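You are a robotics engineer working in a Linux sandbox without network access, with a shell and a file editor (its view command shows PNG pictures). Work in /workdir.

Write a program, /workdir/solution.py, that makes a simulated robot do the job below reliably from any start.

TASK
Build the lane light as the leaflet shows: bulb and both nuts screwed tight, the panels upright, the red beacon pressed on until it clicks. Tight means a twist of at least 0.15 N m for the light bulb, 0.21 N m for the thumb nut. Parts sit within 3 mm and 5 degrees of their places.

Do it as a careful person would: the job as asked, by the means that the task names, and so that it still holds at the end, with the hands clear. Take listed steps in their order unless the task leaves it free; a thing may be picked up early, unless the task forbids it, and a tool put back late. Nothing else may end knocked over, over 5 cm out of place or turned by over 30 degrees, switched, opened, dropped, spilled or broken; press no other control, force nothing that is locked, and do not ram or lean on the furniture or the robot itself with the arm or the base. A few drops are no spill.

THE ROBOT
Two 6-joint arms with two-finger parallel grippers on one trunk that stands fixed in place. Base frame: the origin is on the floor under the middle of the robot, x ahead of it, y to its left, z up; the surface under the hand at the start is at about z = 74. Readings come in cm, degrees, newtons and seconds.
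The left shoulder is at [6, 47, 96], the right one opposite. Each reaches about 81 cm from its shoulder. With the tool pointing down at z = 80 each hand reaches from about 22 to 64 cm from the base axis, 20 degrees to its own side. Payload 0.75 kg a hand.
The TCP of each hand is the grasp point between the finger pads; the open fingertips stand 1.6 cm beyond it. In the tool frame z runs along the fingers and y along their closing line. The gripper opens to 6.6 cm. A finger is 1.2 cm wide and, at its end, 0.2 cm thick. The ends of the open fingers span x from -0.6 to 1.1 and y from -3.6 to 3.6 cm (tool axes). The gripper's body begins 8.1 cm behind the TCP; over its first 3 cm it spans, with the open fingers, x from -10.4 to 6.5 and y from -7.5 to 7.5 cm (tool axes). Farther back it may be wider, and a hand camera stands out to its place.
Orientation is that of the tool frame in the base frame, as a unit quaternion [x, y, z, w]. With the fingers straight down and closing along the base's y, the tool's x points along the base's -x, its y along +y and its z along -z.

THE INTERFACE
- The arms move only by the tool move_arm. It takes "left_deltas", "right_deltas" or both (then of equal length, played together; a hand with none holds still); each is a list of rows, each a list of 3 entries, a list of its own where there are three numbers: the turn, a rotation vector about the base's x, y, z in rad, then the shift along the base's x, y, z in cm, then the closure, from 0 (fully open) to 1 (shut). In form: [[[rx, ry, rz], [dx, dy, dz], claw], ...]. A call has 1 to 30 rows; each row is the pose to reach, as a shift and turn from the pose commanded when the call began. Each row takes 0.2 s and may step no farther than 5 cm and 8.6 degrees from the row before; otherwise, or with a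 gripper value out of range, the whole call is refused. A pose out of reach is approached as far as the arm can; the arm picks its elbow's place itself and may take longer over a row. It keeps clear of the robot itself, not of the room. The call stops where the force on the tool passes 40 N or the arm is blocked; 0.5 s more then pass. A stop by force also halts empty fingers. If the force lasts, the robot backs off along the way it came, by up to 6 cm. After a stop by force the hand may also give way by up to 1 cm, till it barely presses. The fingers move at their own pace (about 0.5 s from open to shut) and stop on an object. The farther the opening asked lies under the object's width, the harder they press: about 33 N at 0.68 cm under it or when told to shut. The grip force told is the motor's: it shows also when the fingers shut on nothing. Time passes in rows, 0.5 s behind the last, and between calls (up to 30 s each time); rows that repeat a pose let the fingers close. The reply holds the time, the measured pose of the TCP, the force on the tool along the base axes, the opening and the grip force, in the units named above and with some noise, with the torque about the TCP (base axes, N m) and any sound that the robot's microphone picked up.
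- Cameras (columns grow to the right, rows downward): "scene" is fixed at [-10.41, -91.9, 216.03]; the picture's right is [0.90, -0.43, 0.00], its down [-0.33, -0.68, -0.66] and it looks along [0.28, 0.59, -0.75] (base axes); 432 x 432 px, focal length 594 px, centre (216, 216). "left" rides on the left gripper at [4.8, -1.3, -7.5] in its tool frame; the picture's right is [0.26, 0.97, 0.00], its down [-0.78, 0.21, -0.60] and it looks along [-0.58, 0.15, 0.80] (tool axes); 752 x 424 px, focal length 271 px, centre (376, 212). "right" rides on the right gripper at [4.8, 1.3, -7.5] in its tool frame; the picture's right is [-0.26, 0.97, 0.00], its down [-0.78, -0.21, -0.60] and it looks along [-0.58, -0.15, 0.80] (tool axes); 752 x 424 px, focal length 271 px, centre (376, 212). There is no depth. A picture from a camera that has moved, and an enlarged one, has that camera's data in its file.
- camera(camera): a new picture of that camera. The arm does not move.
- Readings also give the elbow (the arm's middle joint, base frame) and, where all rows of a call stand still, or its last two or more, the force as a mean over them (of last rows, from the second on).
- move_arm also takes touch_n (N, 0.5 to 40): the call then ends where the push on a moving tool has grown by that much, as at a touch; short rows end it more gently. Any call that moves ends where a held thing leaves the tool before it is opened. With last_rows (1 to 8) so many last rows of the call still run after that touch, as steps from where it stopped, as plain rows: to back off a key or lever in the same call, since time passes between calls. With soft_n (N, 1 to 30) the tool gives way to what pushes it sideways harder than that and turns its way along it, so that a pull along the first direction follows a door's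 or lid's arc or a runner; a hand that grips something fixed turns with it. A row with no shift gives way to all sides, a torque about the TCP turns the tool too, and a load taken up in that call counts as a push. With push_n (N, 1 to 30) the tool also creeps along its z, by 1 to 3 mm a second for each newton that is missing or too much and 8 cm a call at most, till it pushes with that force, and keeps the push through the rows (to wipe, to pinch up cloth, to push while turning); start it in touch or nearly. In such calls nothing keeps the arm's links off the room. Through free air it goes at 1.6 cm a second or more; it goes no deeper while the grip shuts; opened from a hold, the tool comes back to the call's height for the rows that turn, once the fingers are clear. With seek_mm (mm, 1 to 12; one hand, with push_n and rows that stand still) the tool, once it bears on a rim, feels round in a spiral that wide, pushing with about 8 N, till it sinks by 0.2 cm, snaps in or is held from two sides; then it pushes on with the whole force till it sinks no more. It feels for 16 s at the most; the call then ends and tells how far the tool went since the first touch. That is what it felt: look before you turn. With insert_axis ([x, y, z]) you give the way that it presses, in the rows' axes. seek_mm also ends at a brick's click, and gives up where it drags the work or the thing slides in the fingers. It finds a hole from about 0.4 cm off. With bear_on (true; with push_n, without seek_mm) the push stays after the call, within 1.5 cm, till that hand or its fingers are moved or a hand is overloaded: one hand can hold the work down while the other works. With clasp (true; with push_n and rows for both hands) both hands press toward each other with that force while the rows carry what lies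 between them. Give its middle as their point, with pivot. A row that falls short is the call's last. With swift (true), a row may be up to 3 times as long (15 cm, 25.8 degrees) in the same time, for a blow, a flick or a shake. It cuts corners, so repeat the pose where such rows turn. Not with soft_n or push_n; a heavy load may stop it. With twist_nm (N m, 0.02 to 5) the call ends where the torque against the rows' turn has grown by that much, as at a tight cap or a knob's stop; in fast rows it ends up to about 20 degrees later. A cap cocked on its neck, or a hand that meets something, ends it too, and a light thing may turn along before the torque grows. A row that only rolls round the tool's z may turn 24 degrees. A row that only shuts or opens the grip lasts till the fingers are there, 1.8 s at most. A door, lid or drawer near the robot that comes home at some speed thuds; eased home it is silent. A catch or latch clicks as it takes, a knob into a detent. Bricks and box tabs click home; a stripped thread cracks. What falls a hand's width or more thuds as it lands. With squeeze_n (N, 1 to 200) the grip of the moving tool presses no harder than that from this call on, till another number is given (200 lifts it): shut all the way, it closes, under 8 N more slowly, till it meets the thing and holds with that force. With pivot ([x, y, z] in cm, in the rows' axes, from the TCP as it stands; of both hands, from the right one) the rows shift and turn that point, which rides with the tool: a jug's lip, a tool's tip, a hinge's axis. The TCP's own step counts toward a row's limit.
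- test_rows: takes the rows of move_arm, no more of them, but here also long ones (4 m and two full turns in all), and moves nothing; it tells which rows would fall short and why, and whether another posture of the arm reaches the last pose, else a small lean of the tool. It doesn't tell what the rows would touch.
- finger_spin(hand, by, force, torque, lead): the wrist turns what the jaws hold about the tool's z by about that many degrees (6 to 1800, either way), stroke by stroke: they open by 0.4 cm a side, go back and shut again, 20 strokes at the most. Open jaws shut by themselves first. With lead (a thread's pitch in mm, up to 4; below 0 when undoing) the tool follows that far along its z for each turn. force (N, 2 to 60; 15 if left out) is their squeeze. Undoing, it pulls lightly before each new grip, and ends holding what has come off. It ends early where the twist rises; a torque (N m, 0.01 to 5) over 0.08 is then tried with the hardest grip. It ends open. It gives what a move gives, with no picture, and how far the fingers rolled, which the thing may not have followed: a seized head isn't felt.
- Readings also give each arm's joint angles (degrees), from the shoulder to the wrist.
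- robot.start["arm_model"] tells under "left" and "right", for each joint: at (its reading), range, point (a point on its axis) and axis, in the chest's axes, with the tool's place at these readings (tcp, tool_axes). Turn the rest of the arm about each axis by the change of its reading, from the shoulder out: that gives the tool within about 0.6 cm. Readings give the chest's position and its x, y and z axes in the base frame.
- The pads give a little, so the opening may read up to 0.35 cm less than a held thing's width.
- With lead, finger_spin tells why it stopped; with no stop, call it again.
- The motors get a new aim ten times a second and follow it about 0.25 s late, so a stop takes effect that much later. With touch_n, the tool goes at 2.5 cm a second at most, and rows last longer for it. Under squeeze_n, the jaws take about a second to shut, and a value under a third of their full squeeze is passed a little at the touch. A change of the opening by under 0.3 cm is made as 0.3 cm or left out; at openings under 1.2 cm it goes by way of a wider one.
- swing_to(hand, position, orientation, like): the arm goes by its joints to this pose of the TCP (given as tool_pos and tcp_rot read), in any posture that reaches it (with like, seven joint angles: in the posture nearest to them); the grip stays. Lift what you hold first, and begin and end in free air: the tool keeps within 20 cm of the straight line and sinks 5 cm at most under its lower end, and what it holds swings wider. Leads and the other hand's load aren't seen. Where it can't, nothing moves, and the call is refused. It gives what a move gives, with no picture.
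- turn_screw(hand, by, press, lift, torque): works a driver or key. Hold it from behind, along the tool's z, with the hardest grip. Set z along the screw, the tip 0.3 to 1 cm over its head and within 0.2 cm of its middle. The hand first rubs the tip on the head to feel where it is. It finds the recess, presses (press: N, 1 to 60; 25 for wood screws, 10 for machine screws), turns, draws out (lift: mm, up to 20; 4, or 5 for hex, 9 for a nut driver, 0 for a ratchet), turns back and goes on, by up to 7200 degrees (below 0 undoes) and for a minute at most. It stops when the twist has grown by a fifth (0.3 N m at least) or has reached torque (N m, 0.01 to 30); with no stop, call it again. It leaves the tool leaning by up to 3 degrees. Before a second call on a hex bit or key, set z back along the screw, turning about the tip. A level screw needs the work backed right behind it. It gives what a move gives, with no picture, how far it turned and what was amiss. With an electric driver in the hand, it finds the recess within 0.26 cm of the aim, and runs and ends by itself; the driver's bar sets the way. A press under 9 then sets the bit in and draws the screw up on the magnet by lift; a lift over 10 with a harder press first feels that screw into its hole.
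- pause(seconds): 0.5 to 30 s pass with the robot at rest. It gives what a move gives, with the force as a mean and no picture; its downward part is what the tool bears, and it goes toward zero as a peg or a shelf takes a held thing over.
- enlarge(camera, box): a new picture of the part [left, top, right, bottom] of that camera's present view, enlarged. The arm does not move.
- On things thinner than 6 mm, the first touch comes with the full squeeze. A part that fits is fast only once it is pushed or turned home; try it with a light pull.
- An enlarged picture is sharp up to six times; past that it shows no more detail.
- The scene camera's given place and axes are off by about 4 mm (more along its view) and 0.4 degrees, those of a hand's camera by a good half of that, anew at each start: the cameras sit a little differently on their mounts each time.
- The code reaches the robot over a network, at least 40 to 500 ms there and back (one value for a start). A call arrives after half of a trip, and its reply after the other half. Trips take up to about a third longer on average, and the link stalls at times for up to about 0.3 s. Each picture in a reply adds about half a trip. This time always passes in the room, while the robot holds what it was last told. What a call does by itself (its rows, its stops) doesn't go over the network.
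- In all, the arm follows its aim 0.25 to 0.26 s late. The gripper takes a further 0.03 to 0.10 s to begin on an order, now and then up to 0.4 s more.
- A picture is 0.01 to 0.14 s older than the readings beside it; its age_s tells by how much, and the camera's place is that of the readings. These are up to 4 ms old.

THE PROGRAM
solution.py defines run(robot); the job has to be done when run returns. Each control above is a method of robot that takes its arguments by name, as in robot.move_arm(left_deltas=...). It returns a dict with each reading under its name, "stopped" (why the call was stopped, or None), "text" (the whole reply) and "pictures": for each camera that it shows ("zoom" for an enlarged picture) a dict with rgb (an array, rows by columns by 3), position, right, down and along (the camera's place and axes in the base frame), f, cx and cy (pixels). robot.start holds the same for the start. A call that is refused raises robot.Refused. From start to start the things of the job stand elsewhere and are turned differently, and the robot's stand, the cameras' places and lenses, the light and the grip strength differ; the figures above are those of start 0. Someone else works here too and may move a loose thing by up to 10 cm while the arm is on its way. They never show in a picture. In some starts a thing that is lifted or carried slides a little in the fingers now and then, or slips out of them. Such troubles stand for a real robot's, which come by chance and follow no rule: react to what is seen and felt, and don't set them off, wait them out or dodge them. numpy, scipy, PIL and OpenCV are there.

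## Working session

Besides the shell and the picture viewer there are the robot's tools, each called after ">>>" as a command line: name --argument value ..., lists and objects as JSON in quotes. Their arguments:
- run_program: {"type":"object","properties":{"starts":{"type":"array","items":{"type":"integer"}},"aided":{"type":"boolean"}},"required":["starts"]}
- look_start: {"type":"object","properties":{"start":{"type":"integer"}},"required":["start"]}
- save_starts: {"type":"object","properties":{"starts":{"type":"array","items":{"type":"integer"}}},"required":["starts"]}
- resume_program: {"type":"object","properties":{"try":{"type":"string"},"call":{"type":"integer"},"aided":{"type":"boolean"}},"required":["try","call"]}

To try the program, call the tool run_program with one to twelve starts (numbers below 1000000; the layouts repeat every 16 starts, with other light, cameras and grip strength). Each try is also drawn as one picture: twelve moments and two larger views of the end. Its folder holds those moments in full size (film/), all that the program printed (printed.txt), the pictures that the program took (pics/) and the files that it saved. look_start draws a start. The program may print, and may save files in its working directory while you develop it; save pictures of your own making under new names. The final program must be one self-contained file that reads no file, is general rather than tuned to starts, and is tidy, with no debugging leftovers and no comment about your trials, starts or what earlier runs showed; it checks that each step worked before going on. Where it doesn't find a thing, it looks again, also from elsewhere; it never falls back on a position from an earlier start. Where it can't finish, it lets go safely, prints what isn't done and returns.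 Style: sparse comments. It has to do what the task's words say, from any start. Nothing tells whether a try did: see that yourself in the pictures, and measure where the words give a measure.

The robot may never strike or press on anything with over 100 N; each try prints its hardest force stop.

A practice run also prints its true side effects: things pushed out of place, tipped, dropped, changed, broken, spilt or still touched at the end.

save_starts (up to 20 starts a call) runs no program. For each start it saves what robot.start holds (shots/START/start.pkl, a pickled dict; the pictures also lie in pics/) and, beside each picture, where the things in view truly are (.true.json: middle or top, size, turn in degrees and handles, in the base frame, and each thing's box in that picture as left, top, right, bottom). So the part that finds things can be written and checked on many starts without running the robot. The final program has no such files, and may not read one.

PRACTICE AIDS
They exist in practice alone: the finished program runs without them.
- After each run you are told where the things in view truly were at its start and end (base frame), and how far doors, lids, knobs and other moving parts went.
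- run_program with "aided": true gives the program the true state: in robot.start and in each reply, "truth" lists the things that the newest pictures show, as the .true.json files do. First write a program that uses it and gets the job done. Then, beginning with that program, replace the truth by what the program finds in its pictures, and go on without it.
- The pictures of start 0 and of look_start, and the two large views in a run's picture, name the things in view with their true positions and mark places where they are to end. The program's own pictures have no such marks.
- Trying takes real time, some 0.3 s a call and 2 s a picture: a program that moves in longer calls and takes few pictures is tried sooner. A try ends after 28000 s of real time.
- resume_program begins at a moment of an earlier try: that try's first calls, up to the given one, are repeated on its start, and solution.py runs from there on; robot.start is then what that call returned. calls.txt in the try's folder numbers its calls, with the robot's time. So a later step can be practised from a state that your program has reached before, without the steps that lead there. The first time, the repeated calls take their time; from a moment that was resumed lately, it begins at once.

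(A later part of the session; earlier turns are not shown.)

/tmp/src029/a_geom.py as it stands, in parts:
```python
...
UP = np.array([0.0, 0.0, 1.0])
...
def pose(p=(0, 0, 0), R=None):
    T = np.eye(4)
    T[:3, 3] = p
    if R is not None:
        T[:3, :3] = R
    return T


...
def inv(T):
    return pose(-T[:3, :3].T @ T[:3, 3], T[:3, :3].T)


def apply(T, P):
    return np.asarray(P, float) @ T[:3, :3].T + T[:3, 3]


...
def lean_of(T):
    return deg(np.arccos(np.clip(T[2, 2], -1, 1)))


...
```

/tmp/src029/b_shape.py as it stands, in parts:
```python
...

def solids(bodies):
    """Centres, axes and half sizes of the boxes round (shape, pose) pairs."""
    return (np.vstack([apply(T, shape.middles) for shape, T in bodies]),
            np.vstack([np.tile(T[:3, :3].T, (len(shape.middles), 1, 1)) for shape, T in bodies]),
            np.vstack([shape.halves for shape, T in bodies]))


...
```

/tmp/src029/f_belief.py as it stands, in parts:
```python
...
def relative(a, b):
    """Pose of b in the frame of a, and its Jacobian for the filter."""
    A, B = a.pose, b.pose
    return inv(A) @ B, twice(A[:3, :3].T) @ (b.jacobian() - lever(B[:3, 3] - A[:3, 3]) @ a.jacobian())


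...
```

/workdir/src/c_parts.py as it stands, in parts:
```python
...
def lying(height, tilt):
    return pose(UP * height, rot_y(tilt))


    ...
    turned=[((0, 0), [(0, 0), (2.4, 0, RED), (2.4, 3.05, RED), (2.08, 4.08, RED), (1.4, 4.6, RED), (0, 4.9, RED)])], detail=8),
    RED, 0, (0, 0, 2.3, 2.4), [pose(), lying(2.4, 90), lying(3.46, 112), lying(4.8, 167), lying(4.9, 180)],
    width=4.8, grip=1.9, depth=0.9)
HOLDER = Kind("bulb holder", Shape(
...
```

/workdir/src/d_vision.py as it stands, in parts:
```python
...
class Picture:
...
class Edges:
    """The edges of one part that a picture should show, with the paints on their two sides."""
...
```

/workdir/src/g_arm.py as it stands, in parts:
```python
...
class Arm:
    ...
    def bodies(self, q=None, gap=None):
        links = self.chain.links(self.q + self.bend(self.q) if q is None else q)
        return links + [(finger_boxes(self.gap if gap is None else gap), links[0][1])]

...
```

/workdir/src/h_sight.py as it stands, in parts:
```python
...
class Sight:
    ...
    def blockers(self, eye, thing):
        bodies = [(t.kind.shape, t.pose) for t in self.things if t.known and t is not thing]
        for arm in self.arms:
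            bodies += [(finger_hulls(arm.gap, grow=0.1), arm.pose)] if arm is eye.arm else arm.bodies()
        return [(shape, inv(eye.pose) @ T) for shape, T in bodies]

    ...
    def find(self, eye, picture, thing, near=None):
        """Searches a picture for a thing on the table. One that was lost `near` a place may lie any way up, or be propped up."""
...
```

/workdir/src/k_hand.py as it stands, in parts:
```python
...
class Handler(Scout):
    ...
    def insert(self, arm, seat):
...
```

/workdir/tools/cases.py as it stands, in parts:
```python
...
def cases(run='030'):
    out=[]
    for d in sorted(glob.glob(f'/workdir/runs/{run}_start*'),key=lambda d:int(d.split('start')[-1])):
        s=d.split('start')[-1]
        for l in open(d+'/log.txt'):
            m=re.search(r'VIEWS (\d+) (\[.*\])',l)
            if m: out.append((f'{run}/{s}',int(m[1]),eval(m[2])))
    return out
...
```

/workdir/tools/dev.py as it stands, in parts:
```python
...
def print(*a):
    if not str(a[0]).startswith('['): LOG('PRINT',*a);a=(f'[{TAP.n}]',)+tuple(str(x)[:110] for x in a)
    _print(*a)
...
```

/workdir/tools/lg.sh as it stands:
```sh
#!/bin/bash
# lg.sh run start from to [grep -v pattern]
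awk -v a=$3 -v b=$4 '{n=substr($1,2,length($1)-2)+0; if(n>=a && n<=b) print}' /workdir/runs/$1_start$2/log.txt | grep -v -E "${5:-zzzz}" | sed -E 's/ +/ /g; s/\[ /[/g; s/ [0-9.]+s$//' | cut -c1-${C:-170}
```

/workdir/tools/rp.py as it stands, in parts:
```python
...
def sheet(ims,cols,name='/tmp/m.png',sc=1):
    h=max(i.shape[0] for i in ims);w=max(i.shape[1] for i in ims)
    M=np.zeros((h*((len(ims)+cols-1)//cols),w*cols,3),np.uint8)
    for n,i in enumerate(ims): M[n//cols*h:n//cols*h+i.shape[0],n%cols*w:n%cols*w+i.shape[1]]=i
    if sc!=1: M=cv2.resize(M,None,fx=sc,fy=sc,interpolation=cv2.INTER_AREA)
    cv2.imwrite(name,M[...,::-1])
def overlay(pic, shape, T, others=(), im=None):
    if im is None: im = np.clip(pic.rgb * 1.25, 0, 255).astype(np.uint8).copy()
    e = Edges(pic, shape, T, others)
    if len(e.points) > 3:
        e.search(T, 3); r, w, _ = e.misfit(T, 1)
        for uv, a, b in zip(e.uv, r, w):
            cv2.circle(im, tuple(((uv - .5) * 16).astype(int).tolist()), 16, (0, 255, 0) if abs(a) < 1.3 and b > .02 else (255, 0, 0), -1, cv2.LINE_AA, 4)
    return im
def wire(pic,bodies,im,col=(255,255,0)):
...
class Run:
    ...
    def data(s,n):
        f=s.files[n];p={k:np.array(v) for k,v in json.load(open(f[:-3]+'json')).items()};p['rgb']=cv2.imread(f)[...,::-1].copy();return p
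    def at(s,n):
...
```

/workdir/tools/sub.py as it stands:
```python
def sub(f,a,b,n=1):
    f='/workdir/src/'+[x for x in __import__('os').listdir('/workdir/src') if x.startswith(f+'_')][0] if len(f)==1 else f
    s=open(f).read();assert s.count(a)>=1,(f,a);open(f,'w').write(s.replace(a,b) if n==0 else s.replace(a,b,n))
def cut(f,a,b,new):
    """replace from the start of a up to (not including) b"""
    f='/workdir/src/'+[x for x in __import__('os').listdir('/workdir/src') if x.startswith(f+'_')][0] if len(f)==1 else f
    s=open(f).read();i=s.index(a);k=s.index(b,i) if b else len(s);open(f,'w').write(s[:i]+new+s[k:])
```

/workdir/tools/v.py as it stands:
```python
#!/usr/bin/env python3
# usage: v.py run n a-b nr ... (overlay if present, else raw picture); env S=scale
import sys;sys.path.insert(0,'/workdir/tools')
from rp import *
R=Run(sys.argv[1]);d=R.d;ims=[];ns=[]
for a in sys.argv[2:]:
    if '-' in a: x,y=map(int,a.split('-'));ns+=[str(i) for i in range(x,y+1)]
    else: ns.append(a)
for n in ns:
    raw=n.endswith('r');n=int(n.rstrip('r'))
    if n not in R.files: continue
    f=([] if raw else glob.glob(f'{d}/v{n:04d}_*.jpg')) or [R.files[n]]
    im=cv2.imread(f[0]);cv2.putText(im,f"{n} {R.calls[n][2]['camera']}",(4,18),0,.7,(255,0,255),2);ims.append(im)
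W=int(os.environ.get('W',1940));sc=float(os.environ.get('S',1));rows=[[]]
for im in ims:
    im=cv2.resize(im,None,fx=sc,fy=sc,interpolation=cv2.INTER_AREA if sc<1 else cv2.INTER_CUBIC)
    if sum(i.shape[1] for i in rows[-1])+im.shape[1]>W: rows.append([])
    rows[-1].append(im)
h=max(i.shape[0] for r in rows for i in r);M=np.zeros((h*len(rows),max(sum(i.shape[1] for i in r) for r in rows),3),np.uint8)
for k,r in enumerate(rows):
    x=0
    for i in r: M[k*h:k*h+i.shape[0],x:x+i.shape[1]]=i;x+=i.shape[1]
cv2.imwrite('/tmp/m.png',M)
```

>>> run_program --starts '[2,7,8,10,5,11]' --aided true

```text
start 2: the program ran to its end; ended at 406 s after 175 calls; force stops 0; side effects: none; picture: runs/036_start2/film.png
truly, at the start (base frame, cm): side panel middle [53.4, 29.4, 79.9], turned -55.0 degrees; number panel middle [60.8, 34.6, 79.9], turned -55.0 degrees; side panel middle [57.1, 32.0, 79.9], turned -55.0 degrees; number panel middle [64.5, 37.1, 79.9], turned -55.0 degrees; lamp roof middle [53.9, -19.7, 75.2], turned 178.0 degrees; light bulb middle [30.2, -3.7, 75.9], turned -150.0 degrees; thumb nut middle [38.4, 1.1, 74.7], turned -171.0 degrees; thumb nut middle [32.5, -20.1, 74.7], turned -26.0 degrees; red beacon middle [50.6, -36.3, 76.4], turned -171.0 degrees; bulb holder middle [38.0, -10.0, 75.0], turned -90.0 degrees
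truly, at the end (base frame, cm): side panel middle [53.4, 29.4, 79.9], turned -55.0 degrees; number panel middle [60.8, 34.6, 79.9], turned -55.0 degrees; side panel middle [57.1, 32.0, 79.9], turned -55.0 degrees; number panel middle [64.5, 37.1, 79.9], turned -55.0 degrees; lamp roof middle [53.9, -19.7, 75.2], turned 178.0 degrees; light bulb middle [30.2, -3.7, 75.9], turned -150.0 degrees; thumb nut middle [32.5, 11.5, 74.7], turned 30.0 degrees; thumb nut middle [33.9, -13.1, 75.3], turned -154.0 degrees; red beacon middle [34.3, -32.0, 76.4], turned 114.0 degrees; bulb holder middle [38.0, -10.0, 75.0], turned -90.0 degrees; panel rack middle [59.1, 33.4, 75.0], turned -55.0 degrees
[45] setback: dropped
[54] thumb nut [ 33.59 -13.08  75.38] lean 90 TRUE [33.9, -13.1, 75.3] tilt 90
[54] setback: no hand can take the thumb nut to its place
[55] thumb nut [ 33.59 -13.08  75.38] lean 90 TRUE [33.9, -13.1, 75.3] tilt 90
[55] setback: no hand can take the thumb nut to its place
[56] thumb nut [ 33.59 -13.08  75.38] lean 90 TRUE [33.9, -13.1, 75.3] tilt 90
[56] setback: no hand can take the thumb nut to its place
[56] thumb nut [ 33.59 -13.08  75.38] lean 90 TRUE [33.9, -13.1, 75.3] tilt 90
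[56] setback: no hand can take the thumb nut to its place
[72] setback: dropped
[81] beacon [ 43.05 -34.83  76.4 ] lean 90 TRUE [43.4, -34.9, 76.4] tilt 90
[94] HELD beacon [ 43.21 -34.74  79.85] lean 90 TRUE [43.3, -34.9, 79.8] tilt 90
[120] setback: dropped
[129] thumb nut [35.5  -3.44 74.75] lean 180 TRUE [35.9, -3.7, 74.7] tilt 180
[163] HELD thumb nut [ 42.07  -0.22 103.72] lean 92 TRUE [42.3, -0.4, 103.7] tilt 92

start 7: the program ran to its end; ended at 375 s after 164 calls; force stops 0; side effects: light beacon is still touched; picture: runs/036_start7/film.png
truly, at the start (base frame, cm): side panel middle [36.1, 50.4, 79.9], turned -113.0 degrees; number panel middle [44.4, 46.9, 79.9], turned -113.0 degrees; side panel middle [40.3, 48.7, 79.9], turned -113.0 degrees; number panel middle [48.6, 45.2, 79.9], turned -113.0 degrees; lamp roof middle [51.2, -0.7, 75.2], turned 16.0 degrees; light bulb middle [52.3, 24.3, 75.9], turned -123.0 degrees; thumb nut middle [29.7, 28.8, 74.7], turned 26.0 degrees; thumb nut middle [38.9, -25.5, 74.7], turned 83.0 degrees; red beacon middle [50.0, -14.6, 76.4], turned -86.0 degrees; panel rack middle [42.6, 47.7, 75.0], turned -113.0 degrees; five dollar bundle middle [42.5, -71.1, 77.8], turned 0.0 degrees; twenty dollar bundle middle [42.5, -74.9, 77.8], turned 0.0 degrees; one dollar bundle middle [42.5, -78.7, 77.8], turned 0.0 degrees; ten dollar bundle middle [42.5, -82.5, 77.8], turned 0.0 degrees
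truly, at the end (base frame, cm): side panel middle [36.1, 50.4, 79.9], turned -113.0 degrees; number panel middle [44.4, 46.9, 79.9], turned -113.0 degrees; side panel middle [40.3, 48.7, 79.9], turned -113.0 degrees; number panel middle [48.6, 45.2, 79.9], turned -113.0 degrees; lamp roof middle [51.2, -0.7, 75.2], turned 16.0 degrees; light bulb middle [52.3, 24.3, 75.9], turned -123.0 degrees; thumb nut middle [29.7, 28.8, 74.7], turned 26.0 degrees; thumb nut middle [48.6, -18.5, 75.3], turned -137.0 degrees; red beacon middle [29.0, -37.6, 102.6], turned 46.0 degrees; panel rack middle [42.6, 47.7, 75.0], turned -113.0 degrees
[44] setback: dropped
[68] setback: dropped
[77] thumb nut [ 48.57 -18.95  75.38] lean 90 TRUE [48.5, -18.3, 75.3] tilt 90
[77] setback: no hand can take the thumb nut to its place
[78] thumb nut [ 48.57 -18.95  75.38] lean 90 TRUE [48.5, -18.3, 75.3] tilt 90
[78] setback: no hand can take the thumb nut to its place
[79] thumb nut [ 48.57 -18.95  75.38] lean 90 TRUE [48.5, -18.3, 75.3] tilt 90
[79] setback: no hand can take the thumb nut to its place
[80] thumb nut [ 48.57 -18.95  75.38] lean 90 TRUE [48.5, -18.3, 75.3] tilt 90
[80] setback: no hand can take the thumb nut to its place
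[99] setback: dropped
[118] beacon [ 47.4  -16.17  76.54] lean 112 TRUE [47.2, -15.5, 76.5] tilt 148
[136] setback: the beacon is not where it was
[137] beacon [ 41.7    5.3  106.67] lean 125 TRUE [41.3, 5.5, 106.7] tilt 156
[146] setback: the beacon is not where it was
[146] beacon [ 41.18   4.63 103.34] lean 125 TRUE [41.4, 5.8, 103.5] tilt 157
[152] setback: the beacon is not where it was
[153] beacon [ 37.47  -7.48 105.56] lean 125 TRUE [36.7, -6.3, 106.0] tilt 157
[162] setback: the beacon is not where it was
[162] setback: no free way for the arm
[162] setback: no free way for the arm
[162] setback: no free way for the arm
[162] setback: no free way for the arm

start 8: the program ran to its end; ended at 494 s after 248 calls; force stops 0; side effects: light nut1 is still touched; picture: runs/036_start8/film.png
truly, at the start (base frame, cm): side panel middle [35.8, 38.6, 79.9], turned -105.0 degrees; number panel middle [44.5, 36.2, 79.9], turned -105.0 degrees; side panel middle [40.1, 37.4, 79.9], turned -105.0 degrees; number panel middle [48.8, 35.0, 79.9], turned -105.0 degrees; lamp roof middle [51.5, -14.2, 75.2], turned 88.0 degrees; light bulb middle [38.8, -14.9, 75.9], turned -104.0 degrees; thumb nut middle [35.8, -24.3, 74.7], turned -47.0 degrees; thumb nut middle [32.3, 0.6, 74.7], turned -73.0 degrees; red beacon middle [34.0, -38.6, 76.4], turned -52.0 degrees; bulb holder middle [28.0, -10.0, 75.0], turned -90.0 degrees; panel rack middle [42.5, 36.7, 75.0], turned -105.0 degrees
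truly, at the end (base frame, cm): side panel middle [35.8, 38.6, 79.9], turned -105.0 degrees; number panel middle [44.5, 36.2, 79.9], turned -105.0 degrees; side panel middle [40.1, 37.4, 79.9], turned -105.0 degrees; number panel middle [48.8, 35.0, 79.9], turned -105.0 degrees; lamp roof middle [51.6, -14.2, 75.2], turned 88.0 degrees; light bulb middle [39.3, -13.6, 75.9], turned 8.0 degrees; thumb nut middle [23.0, -31.6, 74.7], turned -140.0 degrees; thumb nut middle [36.6, 37.4, 105.6], turned 19.0 degrees; red beacon middle [20.6, -44.7, 76.5], turned -94.0 degrees; panel rack middle [42.5, 36.7, 75.0], turned -105.0 degrees; bulb holder middle [28.0, -10.0, 75.0], turned -90.0 degrees
[56] setback: dropped
[70] thumb nut [32.27  1.06 75.38] lean 90 TRUE [32.0, 1.1, 75.3] tilt 90
[83] HELD thumb nut [32.34  0.82 78.86] lean 90 TRUE [32.1, 0.8, 78.8] tilt 90
[97] setback: the beacon slipped out of the fingers
[131] setback: did not find the beacon
[164] setback: did not find the beacon
[197] setback: did not find the beacon
[212] setback: dropped
[222] thumb nut [ 43.65 -17.04  75.38] lean 90 TRUE [43.4, -17.0, 75.3] tilt 90
[236] HELD thumb nut [ 43.64 -17.05  78.68] lean 90 TRUE [43.3, -17.0, 78.7] tilt 90

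start 10: the program ran to its end; ended at 394 s after 269 calls; force stops 0; side effects: light beacon on the floor; picture: runs/036_start10/film.png
truly, at the start (base frame, cm): side panel middle [48.8, 34.4, 79.9], turned -97.0 degrees; number panel middle [57.7, 33.4, 79.9], turned -97.0 degrees; side panel middle [53.2, 33.9, 79.9], turned -97.0 degrees; number panel middle [62.2, 32.8, 79.9], turned -97.0 degrees; lamp roof middle [52.7, -10.3, 75.2], turned -80.0 degrees; light bulb middle [37.8, -19.7, 75.9], turned -178.0 degrees; thumb nut middle [37.4, 7.2, 74.7], turned 4.0 degrees; thumb nut middle [24.9, -8.6, 74.7], turned -74.0 degrees; red beacon middle [56.7, -29.4, 76.4], turned -31.0 degrees; bulb holder middle [33.0, -5.0, 75.0], turned -90.0 degrees
truly, at the end (base frame, cm): side panel middle [48.8, 34.4, 79.9], turned -97.0 degrees; number panel middle [57.7, 33.4, 79.9], turned -97.0 degrees; side panel middle [53.2, 33.9, 79.9], turned -97.0 degrees; number panel middle [62.2, 32.8, 79.9], turned -97.0 degrees; lamp roof middle [52.7, -10.3, 75.2], turned -80.0 degrees; light bulb middle [37.8, -19.7, 75.9], turned -178.0 degrees; thumb nut middle [27.5, 7.4, 74.7], turned 129.0 degrees; panel rack middle [55.7, 33.6, 75.0], turned -97.0 degrees
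[43] setback: dropped
[72] setback: did not find the thumb nut
[101] setback: did not find the thumb nut
[130] setback: did not find the thumb nut
[145] setback: dropped
[170] setback: did not find the beacon
[194] setback: did not find the beacon
[218] setback: did not find the beacon
[233] setback: dropped
[243] thumb nut [34.05  7.91 75.38] lean 90 TRUE [33.7, 7.7, 75.3] tilt 90
[256] HELD thumb nut [34.12  7.79 78.9 ] lean 89 TRUE [33.8, 7.6, 78.8] tilt 90

start 5: the program ran to its end; ended at 649 s after 317 calls; force stops 0; side effects: light nut0 is still touched; picture: runs/036_start5/film.png
truly, at the start (base frame, cm): side panel middle [36.8, 36.5, 79.9], turned -93.0 degrees; number panel middle [45.8, 36.1, 79.9], turned -93.0 degrees; side panel middle [41.3, 36.3, 79.9], turned -93.0 degrees; number panel middle [50.3, 35.9, 79.9], turned -93.0 degrees; lamp roof middle [64.9, -10.4, 75.2], turned -87.0 degrees; light bulb middle [36.1, 17.9, 75.9], turned 25.0 degrees; thumb nut middle [33.0, 9.3, 74.7], turned -164.0 degrees; thumb nut middle [50.6, -21.4, 74.7], turned -153.0 degrees; red beacon middle [49.5, -3.3, 76.4], turned 88.0 degrees; bulb holder middle [38.0, -5.0, 75.0], turned -90.0 degrees; panel rack middle [43.8, 36.2, 75.0], turned -93.0 degrees
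truly, at the end (base frame, cm): side panel middle [36.8, 36.5, 79.9], turned -93.0 degrees; number panel middle [45.8, 36.1, 79.9], turned -93.0 degrees; side panel middle [41.3, 36.3, 79.9], turned -93.0 degrees; number panel middle [50.3, 35.9, 79.9], turned -93.0 degrees; lamp roof middle [64.9, -10.4, 75.2], turned -87.0 degrees; light bulb middle [37.4, 19.9, 75.9], turned 23.0 degrees; thumb nut middle [38.2, 44.3, 100.8], turned 73.0 degrees; thumb nut middle [32.5, 25.4, 74.7], turned 16.0 degrees; red beacon middle [44.5, -32.9, 76.5], turned 155.0 degrees; panel rack middle [43.8, 36.2, 75.0], turned -93.0 degrees
[46] setback: dropped
[71] setback: dropped
[96] setback: dropped
[106] thumb nut [ 54.39 -32.    75.38] lean 90 TRUE [55.0, -32.4, 75.3] tilt 90
[166] HELD thumb nut [33.68  3.61 78.36] lean 0 TRUE [33.7, 3.4, 78.4] tilt 1
[192] setback: dropped
[202] beacon [42.26 -4.74 76.4 ] lean 90 TRUE [42.2, -4.7, 76.5] tilt 163
[206] setback: the beacon is not where it was
[216] beacon [42.27 -4.74 76.4 ] lean 90 TRUE [42.2, -4.7, 76.5] tilt 163
[231] HELD beacon [42.23 -4.53 79.71] lean 91 TRUE [42.2, -4.6, 80.0] tilt 164
[245] setback: dropped
[268] setback: dropped
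[277] thumb nut [37.7   8.48 74.75] lean 180 TRUE [37.5, 8.5, 74.7] tilt 180
[296] setback: the thumb nut is not where it was
[296] thumb nut [ 41.64   0.06 103.87] lean 112 TRUE [41.5, 0.0, 103.9] tilt 113
[302] setback: the thumb nut is not where it was
[302] thumb nut [ 29.92  -5.83 103.9 ] lean 112 TRUE [29.8, -5.9, 103.8] tilt 112
[308] setback: the thumb nut is not where it was
[308] thumb nut [ 41.93   0.31 103.92] lean 112 TRUE [41.7, 0.3, 103.9] tilt 112
[314] setback: the thumb nut is not where it was

start 11: the program ran to its end; ended at 299 s after 181 calls; force stops 0; side effects: none; picture: runs/036_start11/film.png
truly, at the start (base frame, cm): side panel middle [42.7, 23.8, 79.9], turned -69.0 degrees; number panel middle [51.1, 27.0, 79.9], turned -69.0 degrees; side panel middle [46.9, 25.4, 79.9], turned -69.0 degrees; number panel middle [55.3, 28.6, 79.9], turned -69.0 degrees; lamp roof middle [59.5, -38.0, 75.2], turned -32.0 degrees; light bulb middle [35.7, -3.1, 75.9], turned 156.0 degrees; thumb nut middle [54.7, -17.2, 74.7], turned -29.0 degrees; thumb nut middle [32.0, -24.2, 74.7], turned 84.0 degrees; red beacon middle [39.7, -28.0, 76.4], turned 179.0 degrees; bulb holder middle [38.0, -20.0, 75.0], turned -90.0 degrees; panel rack middle [49.2, 26.3, 75.0], turned -69.0 degrees
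truly, at the end (base frame, cm): side panel middle [42.7, 23.8, 79.9], turned -69.0 degrees; number panel middle [51.1, 27.0, 79.9], turned -69.0 degrees; side panel middle [46.9, 25.4, 79.9], turned -69.0 degrees; number panel middle [55.3, 28.6, 79.9], turned -69.0 degrees; lamp roof middle [59.5, -38.0, 75.2], turned -32.0 degrees; light bulb middle [35.7, -3.1, 75.9], turned 156.0 degrees; thumb nut middle [60.7, -18.4, 74.7], turned -146.0 degrees; thumb nut middle [33.1, 13.2, 74.7], turned 176.0 degrees; red beacon middle [35.4, -38.9, 76.4], turned -165.0 degrees; panel rack middle [49.2, 26.3, 75.0], turned -69.0 degrees; bulb holder middle [38.0, -20.0, 75.0], turned -90.0 degrees
[45] setback: dropped
[53] thumb nut [ 34.44 -28.53  74.75] lean 180
[82] HELD thumb nut [ 41.82   5.79 104.44] lean 97 TRUE [41.3, 6.2, 103.9] tilt 96
[96] setback: the beacon is not where it was
[119] setback: dropped
[127] beacon [ 36.81 -46.15  76.4 ] lean 90 TRUE [36.6, -45.9, 76.4] tilt 90
[139] HELD beacon [ 36.76 -46.14  79.84] lean 90 TRUE [36.5, -45.9, 79.8] tilt 90
[170] setback: dropped
[178] thumb nut [ 61.08 -18.74  74.75] lean 180 TRUE [60.7, -18.4, 74.7] tilt 180
[178] setback: no hand can take the thumb nut to its place
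[179] thumb nut [ 61.08 -18.74  74.75] lean 180 TRUE [60.7, -18.4, 74.7] tilt 180
[179] setback: no hand can take the thumb nut to its place
[180] thumb nut [ 61.08 -18.74  74.75] lean 180 TRUE [60.7, -18.4, 74.7] tilt 180
[180] setback: no hand can take the thumb nut to its place
[180] thumb nut [ 61.08 -18.74  74.75] lean 180 TRUE [60.7, -18.4, 74.7] tilt 180
[180] setback: no hand can take the thumb nut to its place
```

```bash
cd /workdir && C=140 tools/lg.sh 036 5 277 303 "edge|salvage" | uniq | head -50; S=0.55 tools/v.py 036/5 289-302
```

```text
[277] find left thumb nut True 1 pics 2.7s [37.7 8.48 75.5 ] 39.89
[277] relocate FOUND thumb nut [37.7 8.48 74.75] lean 180 TRUE [37.5, 8.5, 74.7] tilt 180
[277] thumb nut [37.7 8.48 74.75] lean 180 TRUE [37.5, 8.5, 74.7] tilt 180
[279] travel left [37.31 8.37 80.41] miss [-0.07 0.05 0.03 -0.58 -0. 0.27]
[280] see left thumb nut ok 60/68 [0.03 0. -0. -0.01 -0. 1. ]
[281] straight left [0.08 -0.16 0.01 -0.32 0.1 0.01] F [-2.1 2.2 1.6]
[282] see left thumb nut ok 52/56 [0. 0. -0.04 -0. 0.03 -1.85]
[283] settle left None 1 [0.07 -0.18 0.53 -0.32 0.07 0. ] -> [-0.02 -0.07 -0.16 0.09 0.4 0. ]
[284] straight left [0.16 -0. 0.01 0.25 -0.34 -0.12] F [-0.6 -0.3 1. ]
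[285] see left thumb nut ok 58/63 [0.01 -0.02 0.01 -0.01 -0. 0.04]
[286] straight left [-0.04 0.06 -0.02 0.06 -0.07 -0.1 ] F [-0.3 -1.1 1.2]
[288] settle left None 2 [-0.04 0.06 0.23 0.06 -0.07 -0.1 ] -> [0.05 -0.09 -0.14 -0.35 -0.3 -0.14]
[289] send left 3 F [1.2 -1.2 0.4] T [0.09 0.04 -0.05] gap 2.60 [37.48 8.08 75.68] [0.31 -0.78]
[289] grip left (0,) gap 2.60 33.10
[290] straight left [-0. -0.06 0.01 -0.35 -0.06 0.01] F [-0.2 -0.7 -3.3]
[291] see left thumb nut ok 45/45 [-0.04 -0.02 -0.03 -0.39 0.67 -0.01]
[291] pick thumb nut in hand [0.01 0.01 -0.18 0.78 -0.72 -0.17]
[291] put_aside False
[293] travel left [42.04 0.94 104.21] miss [-0.15 -0.21 0.03 0.44 -0.02 -0.24]
[294] !! ['heard: thud']
[295] travel right [42.04 -5.95 105.67] miss [0.18 0.01 -0.07 0.03 0.35 0.05]
[296] see right thumb nut NO 0/0 [0. 0. 0. 0. 0. 0.]
[296] PRINT setback: the thumb nut is not where it was
[296] thumb nut [41.64 0.06 103.87] lean 112 TRUE [41.5, 0.0, 103.9] tilt 113
[296] put_aside False
[298] travel right [44.69 -32.15 114.48] miss [0.14 0.02 -0.09 0.51 -0.08 -0.48]
[299] travel left [30.32 -4.95 104.22] miss [0.12 -0.1 0.05 -0.43 0.24 0.31]
[301] travel right [30.19 -11.9 105.82] miss [-0.02 -0.07 -0.04 0.17 -0.43 0.16]
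[302] see right thumb nut NO 0/0 [0. 0. 0. 0. 0. 0.]
[302] PRINT setback: the thumb nut is not where it was
[302] thumb nut [29.92 -5.83 103.9 ] lean 112 TRUE [29.8, -5.9, 103.8] tilt 112
[302] put_aside False
```

View /tmp/m.png

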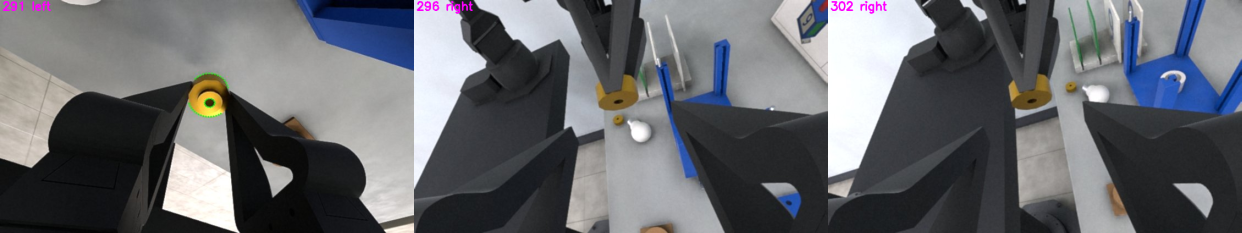

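```bash
cd /workdir && cat > /tmp/a.py <<'E'
import sys;sys.path.insert(0,'/workdir/tools')
from rp import *
ims=[]
for name,n,k in (('036/5',296,6),('036/5',302,6),('036/7',136,4),('036/7',146,4)):
    R=Run(name);j,eye,pic=R.at(n)
    t=[t for t in j.things if t.parent in j.arms][-1];t.parent.held=t
    T=relative(eye,t)[0];o=j.blockers(eye,t)
    print(t.kind.name,pic.size,pic.f,len(Edges(pic,t.kind.shape,T).points),len(Edges(pic,t.kind.shape,T,o).points),[(x.kind.name,x.parent.name) for x in j.things if x.parent in j.arms])
    im=overlay(pic,t.kind.shape,T);ims.append(wire(pic,[(s,inv(eye.pose)@P) for s,P in t.parent.bodies()[-1:]],im))
sheet(ims,2,sc=.8)
E
python3 /tmp/a.py
```

```text
thumb nut [752 424] 372.6 72 0 [('beacon', 'right'), ('thumb nut', 'left')]
thumb nut [752 424] 373.4 71 0 [('beacon', 'right'), ('thumb nut', 'left')]
beacon [752 424] 411.0 90 64 [('beacon', 'right')]
beacon [752 424] 270.7 104 47 [('beacon', 'right')]
```

View /tmp/m.png

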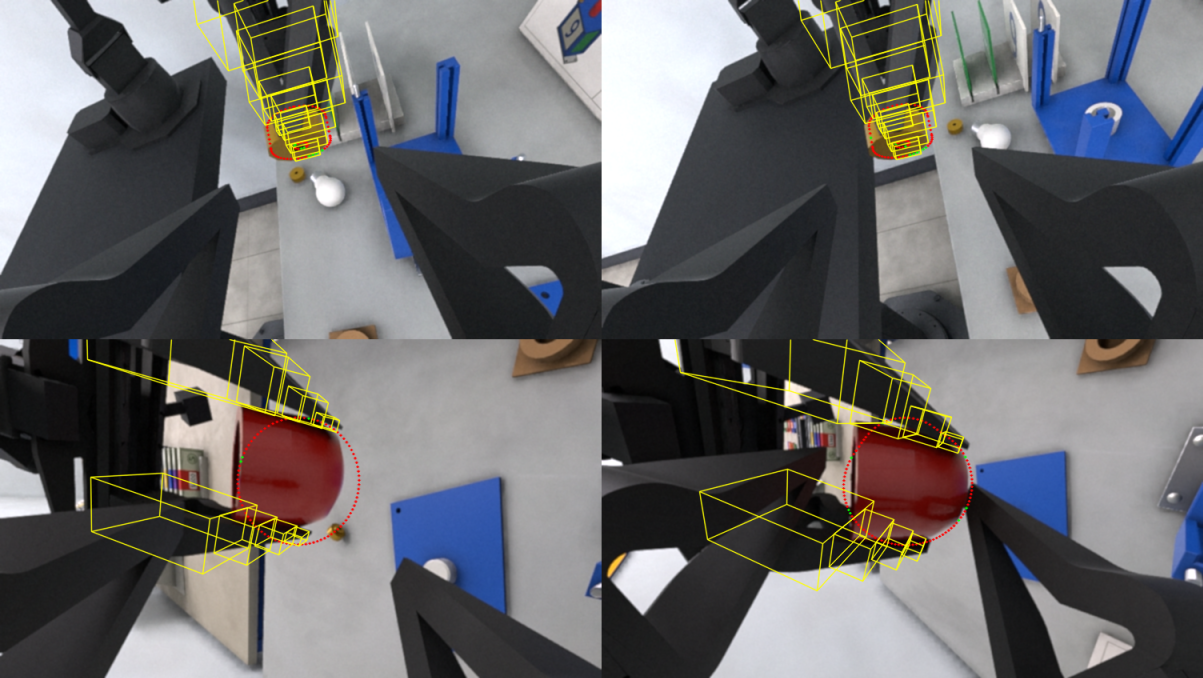

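```bash
cd /workdir && for r in 026 027 028 029 034; do grep -H "PRINT setback" runs/${r}_start*/log.txt | sed -E 's/runs\///; s/\/log.txt//; s/PRINT setback: //' ; done | awk -F: '{k=$1; $1=""; a[k]=a[k]" |"$0} END{for(k in a) print k, substr(a[k],1,230)}' | sort; ls -d runs/02[6-9]_* runs/034_* | wc -l
```

```text
026_start11  | [377] the number panel slipped out of the fingers | [386] the number panel is not where it was | [394] the number panel is not where it was | [402] the number panel is not where it was | [410] the number panel is not where it w
026_start13  | [205] the side panel slipped out of the fingers | [287] did not find the side panel | [367] did not find the side panel | [447] did not find the side panel | [528] did not find the side panel | [608] did not find the side panel
026_start2  | [153] the side panel slipped out of the fingers | [237] did not find the side panel | [315] did not find the side panel | [393] did not find the side panel | [472] did not find the side panel | [498] the side panel is not where
026_start3  | [352] the roof is not where it was
026_start5  | [36] the hand met something | [43] the hand met something | [51] the hand met something | [59] the hand met something | [67] the hand met something | [75] the hand met something | [83] the hand met something
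026_start6  | [517] row 1 steps farther than a row can; nothing moved | [518] row 1 steps farther than a row can; nothing moved | [518] row 1 steps farther than a row can; nothing moved | [518] row 1 steps farther than a row can; nothing mov
026_start7  | [72] row 4 steps farther than a row can; nothing moved | [73] row 2 steps farther than a row can; nothing moved
026_start9  | [450] the hand met something | [451] row 1 steps farther than a row can; nothing moved | [452] row 1 steps farther than a row can; nothing moved | [452] row 1 steps farther than a row can; nothing moved | [452] row 1 steps fart
028_start17  | [43] the bulb slipped out of the fingers | [262] the number panel slipped out of the fingers | [292] did not find the number panel | [319] did not find the number panel | [346] did not find the number panel | [373] did not find
028_start21  | [299] the number panel slipped out of the fingers
028_start22  | [381] the number panel does not sit right | [412] did not find the number panel | [439] did not find the number panel | [466] did not find the number panel | [493] did not find the number panel | [520] did not find the number p
028_start25  | [447] the thumb nut slipped out of the fingers
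028_start27  | [655] the thumb nut slipped out of the fingers
028_start29  | [278] the number panel does not sit right | [309] did not find the number panel | [336] did not find the number panel | [363] did not find the number panel | [390] did not find the number panel | [417] did not find the number p
028_start31  | [138] the bulb does not sit right | [152] the left hand met something | [153] the bulb slipped out of the fingers
029_start34  | [857] the beacon did not click
029_start35  | [629] the thumb nut slipped out of the fingers | [684] the thumb nut does not sit right | [728] did not find the thumb nut | [769] did not find the thumb nut | [810] did not find the thumb nut | [850] did not find the thumb nut
029_start36  | [156] the side panel has turned in the fingers | [256] the number panel slipped out of the fingers | [282] did not find the number panel | [306] did not find the number panel | [330] did not find the number panel | [354] did no
029_start38  | [435] the roof slipped out of the fingers
029_start41  | [157] the side panel has turned in the fingers | [373] the roof is not where it was
029_start43  | [31] the bulb is not where it was | [38] the bulb is not where it was
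034_start44  | [246] the number panel slipped out of the fingers | [464] the thumb nut is not where it was | [497] the thumb nut has turned in the fingers
034_start45  | [562] the thumb nut slipped out of the fingers | [586] the thumb nut slipped out of the fingers
034_start49  | [43] the bulb slipped out of the fingers | [451] the roof slipped out of the fingers | [520] did not find the roof | [590] did not find the roof | [662] did not find the roof | [732] did not find the roof | [806] did not find t
034_start50  | [305] the number panel has turned in the fingers
034_start54  | [177] the side panel has turned in the fingers | [219] the side panel has turned in the fingers | [295] the side panel has turned in the fingers | [339] the side panel has turned in the fingers | [384] the side panel has turned
034_start55  | [397] the thumb nut slipped out of the fingers
49grep: runs/027_start*/log.txt: No such file or directory
```

```bash
cd /workdir && cat tools/cases.py | head -30; C=110 tools/lg.sh 036 7 99 118 "edge|salvage|see|grip" | head -30;  C=110 tools/lg.sh 036 5 192 202 "edge|salvage|see|grip";  C=110 tools/lg.sh 036 8 97 131 "edge|salvage|see|grip|travel" | head -12; cat src/a_geom.py | grep -E "^def " | tr '\n' ' '
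```

```text
import sys;sys.path.insert(0,'/workdir/tools')
from rp import *
import re
def cases(run='030'):
    out=[]
    for d in sorted(glob.glob(f'/workdir/runs/{run}_start*'),key=lambda d:int(d.split('start')[-1])):
        s=d.split('start')[-1]
        for l in open(d+'/log.txt'):
            m=re.search(r'VIEWS (\d+) (\[.*\])',l)
            if m: out.append((f'{run}/{s}',int(m[1]),eval(m[2])))
    return out
RUNS={}
def get(name):
    if name not in RUNS: RUNS[name]=Run(name)
    return RUNS[name]
[99] PRINT setback: dropped
[100] straight right [0.21 0.22 0.26 0.24 -0.49 0.02] F [2.6 2. -4. ]
[102] travel right [29.17 -37.59 102.99] miss [0.12 0.07 -0. -0.05 0.13 0.16]
[104] find scene beacon False 1 pics 3.9s 
[105] travel right [49.71 -29.37 108.99] miss [-0.1 -0.02 0.17 0.3 -0.22 -0.11]
[107] find right beacon False 1 pics 4.1s 
[109] find scene beacon False 1 pics 3.6s 
[110] travel right [46. -25.38 108.37] miss [0. -0.2 -0.11 -0.07 0.07 0.03]
[112] find right beacon True 1 pics 4.3s [44.02 -16.33 76.4 ] -0.32
[113] travel right [29.04 -37.68 102.92] miss [-0. -0.02 -0.06 -0.32 0.12 -0.44]
[114] travel left [28.99 -8.7 94.8 ] miss [-0.13 0.07 -0.12 -0.23 -0.07 0.03]
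[118] find left beacon True 2 pics 6.2s [48.72 -18.02 77.46] 126.19
[118] relocate FOUND beacon [47.4 -16.17 76.54] lean 112 TRUE [47.2, -15.5, 76.5] tilt 148
[118] beacon [47.4 -16.17 76.54] lean 112 TRUE [47.2, -15.5, 76.5] tilt 148
[192] PRINT setback: dropped
[193] straight right [0.33 0.12 0.12 0.36 -0.33 -0.12] F [4.9 2.2 -3.8]
[194] travel right [44.42 -32.39 114.59] miss [-0.12 -0.22 0.02 0.23 -0.26 0.33]
[196] find scene beacon True 1 pics 3.2s [44.35 -3.46 76.4 ] -148.32
[198] travel left [25.1 3.04 94.99] miss [-0.08 0.14 0.03 0.07 -0.06 0.15]
[202] find left beacon False 2 pics 10.4s 
[202] relocate FOUND beacon [42.26 -4.74 76.4 ] lean 90 TRUE [42.2, -4.7, 76.5] tilt 163
[202] beacon [42.26 -4.74 76.4 ] lean 90 TRUE [42.2, -4.7, 76.5] tilt 163
[97] !! row 20 (right hand): the held thing left the tool []
[97] PRINT setback: the beacon slipped out of the fingers
[98] straight right [0.19 0.12 0.3 0.5 -0.58 -0.03] F [0.5 -1.4 -3. ]
[102] find scene beacon False 1 pics 3.4s 
[104] find right beacon False 0 pics 0.0s 
[106] find scene beacon False 1 pics 2.9s 
[108] find right beacon False 0 pics 0.1s 
[110] find scene beacon False 1 pics 4.1s 
[112] find right beacon False 0 pics 0.0s 
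[114] find scene beacon False 1 pics 3.2s 
[117] find left beacon False 0 pics 0.1s 
[119] find scene beacon False 1 pics 2.7s 
def unit(v): def rot(v): def rotvec(R): def rot_x(degrees): def rot_y(degrees): def rot_z(degrees): def pose(p=(0, 0, 0), R=None): def flat(x, y, yaw=0.0, z=TABLE): def inv(T): def apply(T, P): def shifted(T, d): def raised(T, h): def turned(T, v, about): def nudged(T, x): def between(A, B): def yaw_of(T): def lean_of(T): def wrap(a, period=360.0): def skew(v): def lever(d): def twice(R): def spread(shift, turn): 
```

```bash
cd /workdir && python3 - <<'E'
import sys; sys.path.insert(0,'/workdir/tools')
from sub import *
sub('c','''[pose(), lying(2.4, 90), lying(3.46, 112), lying(4.8, 167), lying(4.9, 180)],
    width''','''[lying(2.45, tilt) @ pose(-2.45 * UP) for tilt in (0, *range(90, 181, 18))],
    width''')
E
cat > /tmp/a.py <<'E'
import sys;sys.path.insert(0,'/workdir/tools')
from rp import *
ims=[]
for name,n in (('036/7',103),('036/7',106),('036/7',111),('036/7',116),('036/5',195),('036/5',200),('036/8',101)):
    R=Run(name);j,eye,pic=R.at(n);close=Picture(R.data(n+1),eye.gains);j.shoot=lambda *a:close;t=j.beacon;t0=time.time()
    ok=j.find(eye,pic,t,t.pose[:3,3])
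    print(name,n,ok,apply(t.pose,t.kind.shape.middle),lean_of(t.pose),t.pose[:3,2],time.time()-t0)
    im=overlay(close,t.kind.shape,relative(eye,t)[0],j.blockers(eye,t));c=im.shape[1]//2;ims.append(im[:424,c-212:c+212])
sheet(ims,4,sc=.7)
E
python3 /tmp/a.py
```

```text
036/7 103 True [ 47.36 -15.71  76.45] 143.99114238526815 [ 0.46  0.37 -0.81] 7.556349992752075
036/7 106 True [ 47.37 -16.26  76.45] 143.97382828541424 [ 0.56  0.19 -0.81] 7.240968465805054
036/7 111 True [ 46.39 -16.35  76.45] 143.96890491140985 [ 0.5   0.32 -0.81] 6.6359875202178955
036/7 116 True [ 48.24 -17.74  76.45] 107.96588322568361 [-0.5   0.81 -0.31] 15.276667594909668
036/5 195 True [42.25 -4.75 76.45] 89.99760760566448 [-0.85 -0.52  0.  ] 6.361961603164673
036/5 200 False [40.59 -4.3  76.45] 180.0 [ 0.  0. -1.] 14.634105682373047
036/8 101 False [ 20.14 -45.67  76.45] 180.0 [ 0.  0. -1.] 4.38734769821167
```

View /tmp/m.png

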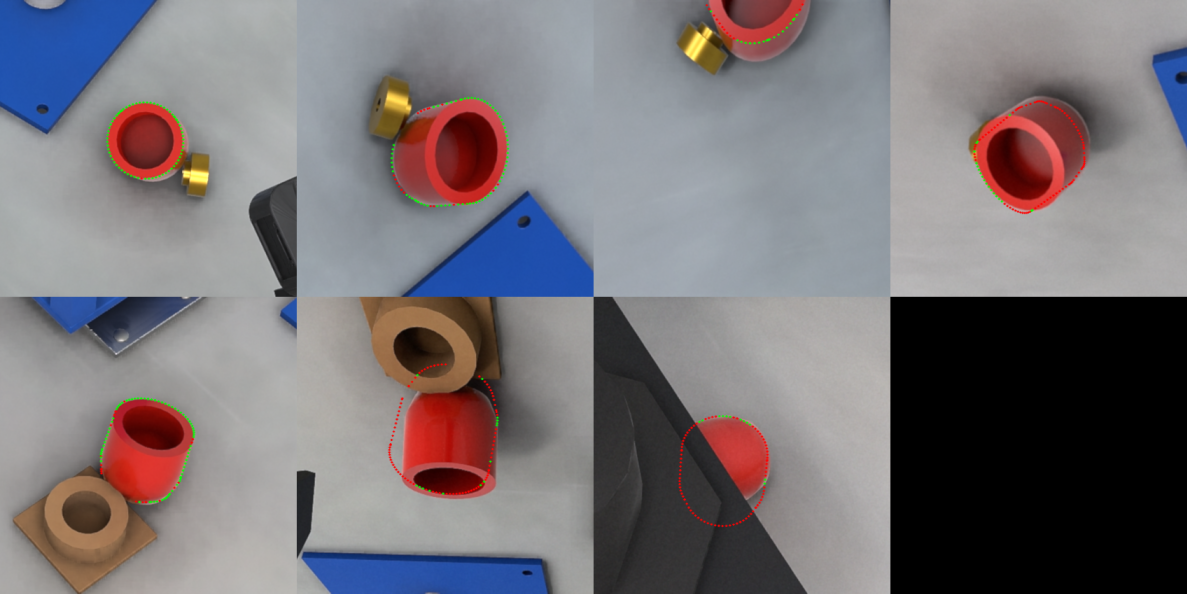

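```bash
cd /workdir && grep -n "GLARE" src/*.py | cut -c1-200; python3 - <<'E'
import sys; sys.path.insert(0,'/workdir/tools')
from sub import *
import re
s=open('/workdir/src/b_shape.py').read();print(s[:s.index('def solids')] if 'def solids' in s else s)
E
```

```text
src/b_shape.py:6:NOTHING, BLUE, GREEN, RED, BRASS, WOOD, WHITE, METAL, DARK, FINGER, GLARE = range(11)
src/b_shape.py:76:            paint[on_face & (np.abs(rays[:, 1]) < 0.25)] = GLARE
src/d_vision.py:105:        keep &= (cast(bodies, unit(P))[0] > far - 0.25) & ((owner[1:3] == 0) & (paint[1:3] != GLARE)).any(0)
from a_geom import *


# ---------------------------------------------------------------- shapes

NOTHING, BLUE, GREEN, RED, BRASS, WOOD, WHITE, METAL, DARK, FINGER, GLARE = range(11)


class Shape:
    """A part made of boxes, turned profiles, balls and convex hulls, in its own frame."""

    def __init__(self, boxes=(), turned=(), balls=(), hulls=(), vague=None, glossy=False, detail=99.0):
        self.lo = np.array([b[0] for b in boxes], float).reshape(-1, 3)
        self.hi = np.array([b[1] for b in boxes], float).reshape(-1, 3)
        self.box_paint = np.array([b[2] for b in boxes], int)
        self.bands = np.array([(*xy, *a[:2], *b[:2], b[2]) for xy, profile in turned
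                               for a, b in zip(profile, profile[1:])], float).reshape(-1, 7)
        self.balls = balls
        self.hulls = [(ConvexHull(corners), paint) for corners, paint in hulls]
        self.vague, self.glossy, self.detail = vague, glossy, detail
        ends = list(zip(self.lo, self.hi))
        for (x, y), profile in turned:
            r, z = max(p[0] for p in profile), [p[1] for p in profile]
            ends.append(((x - r, y - r, min(z)), (x + r, y + r, max(z))))
        ends += [(np.array(c) - r, np.array(c) + r) for c, r, _ in balls]
        ends += [(hull.min_bound, hull.max_bound) for hull, _ in self.hulls]
        ends = np.array(ends, float)
        self.middles, self.halves = ends.mean(1), (ends[:, 1] - ends[:, 0]) / 2
        self.corners = np.array(list(itertools.product(*zip(ends.min((0, 1)), ends.max((0, 1))))))
        self.middle = self.corners.mean(0)
        self.radius = norm(self.corners[0] - self.middle)

    def cast(self, eye, rays):
        """Distance to, and paint of, the first surface that each ray meets."""
        depths, paints = [np.full((len(rays), 1), 1e4)], [[NOTHING]]
        rays = np.where(np.abs(rays) < 1e-9, 1e-9, rays)
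        if len(self.lo):
            a, b = (self.lo - eye) / rays[:, None], (self.hi - eye) / rays[:, None]
            near, far = np.minimum(a, b).max(2), np.maximum(a, b).min(2)
            depths.append(np.where((near < far) & (near > 0), near, np.inf))
            paints.append(self.box_paint)
        if len(self.bands):
            x, y, r0, z0, r1, z1, paint = self.bands.T
            ex, ey, (dx, dy, dz) = eye[0] - x, eye[1] - y, rays.T[:, :, None]
            level = np.abs(z1 - z0) < 1e-6
            t = (z0 - eye[2]) / dz
            ring = (np.hypot(ex + t * dx, ey + t * dy) - r0) / np.where(level, r1 - r0, 1)
            best = np.where(level & (ring >= 0) & (ring <= 1) & (t > 0), t, np.inf)
            height = np.where(level, 1, z1 - z0)
            slope = (r1 - r0) / height
            r_eye = r0 + slope * (eye[2] - z0)
            a = dx * dx + dy * dy - (slope * dz) ** 2 + 1e-12
            b = ex * dx + ey * dy - r_eye * slope * dz
            disc = b * b - a * (ex * ex + ey * ey - r_eye ** 2)
            for sign in (-1, 1):
                t = (-b + sign * np.sqrt(np.maximum(disc, 0))) / a
                part = (eye[2] + t * dz - z0) / height
                best = np.where(~level & (disc > 0) & (part >= 0) & (part <= 1) & (t > 0) & (t < best), t, best)
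            depths.append(best)
            paints.append(paint)
        for centre, radius, paint in self.balls:
            b = rays @ (np.array(centre) - eye)
            disc = b * b - norm(np.array(centre) - eye) ** 2 + radius ** 2
            depths.append(np.where((disc > 0) & (b > 0), b - np.sqrt(np.abs(disc)), np.inf)[:, None])
            paints.append([paint])
        for hull, paint in self.hulls:
            rate = rays @ hull.equations[:, :3].T + 1e-12
            t = -(hull.equations @ np.r_[eye, 1]) / rate
            near, far = np.where(rate < 0, t, -np.inf).max(1), np.where(rate > 0, t, np.inf).min(1)
            depths.append(np.where((near < far) & (near > 0), near, np.inf)[:, None])
            paints.append([paint])
        depths = np.hstack(depths)
        depth, paint = depths.min(1), np.concatenate(paints).astype(int)[depths.argmin(1)]
        if self.glossy:
            on_face = np.abs(np.abs(eye[1] + depth * rays[:, 1]) - self.hi[0, 1]) < 1e-6
            paint[on_face & (np.abs(rays[:, 1]) < 0.25)] = GLARE
        return depth, paint

    def outline(self, eye, step):
        """Points and tangents of all edges and contours, `step` radians apart as seen from eye."""
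        points, tangents = [], []

        def line(a, b):
            n = int(np.clip(norm(unit(a - eye) - unit(b - eye)) / step, 2, 90))
            points.append(a + np.outer((np.arange(n) + 0.5) / n, b - a))
            tangents.append(np.tile(unit(b - a), (n, 1)))

        def circle(centre, radius, e1, e2):
            n = int(np.clip(6.3 * radius / norm(centre - eye) / step, 14, 120))
            angle = (np.arange(n)[:, None] + 0.3) * 2 * np.pi / n
            points.append(centre + radius * (np.cos(angle) * e1 + np.sin(angle) * e2))
            tangents.append(np.cos(angle) * e2 - np.sin(angle) * e1)

        for ends in zip(self.lo, self.hi):
            for axis, i, j in itertools.product(range(3), (0, 1), (0, 1)):
                a = ends[0].copy()
                a[axis - 1], a[axis - 2] = ends[i][axis - 1], ends[j][axis - 2]
                b = a.copy()
                b[axis] = ends[1][axis]
                line(a, b)
        for hull, _ in self.hulls:
            facing = hull.equations @ np.r_[eye, 1] > 0
            for face, corner in zip(*np.nonzero(facing[:, None] & ~facing[hull.neighbors])):
                line(*hull.points[np.delete(hull.simplices[face], corner)])
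        rims = {(x, y, r, z) for x, y, r0, z0, r1, z1, _ in self.bands for r, z in ((r0, z0), (r1, z1)) if r > 0}
        for x, y, r, z in sorted(rims):
            circle(np.array([x, y, z]), r, *np.eye(3)[:2])
        for x, y, r0, z0, r1, z1, _ in self.bands:
            if abs(z1 - z0) > 0.25:
                r_eye = r0 + (r1 - r0) * (eye[2] - z0) / (z1 - z0)
                off = np.hypot(eye[0] - x, eye[1] - y)
                for side in (-1, 1) if abs(r_eye) < off else ():
                    angle = np.arctan2(eye[1] - y, eye[0] - x) + side * np.arccos(r_eye / off)
                    c, s = np.cos(angle), np.sin(angle)
                    line(np.array([x + r0 * c, y + r0 * s, z0]), np.array([x + r1 * c, y + r1 * s, z1]))
        for centre, radius, _ in self.balls:
            sight = np.array(centre) - eye
            k = radius ** 2 / (sight @ sight)
            e1 = unit(np.cross(sight, [0.31, 0.57, 0.76]))
            circle(centre - k * sight, radius * np.sqrt(1 - k), e1, np.cross(unit(sight), e1))
        points, tangents = np.vstack(points), np.vstack(tangents)
        keep = ~self.vague(points) if self.vague else slice(None)
        return points[keep], tangents[keep]
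```

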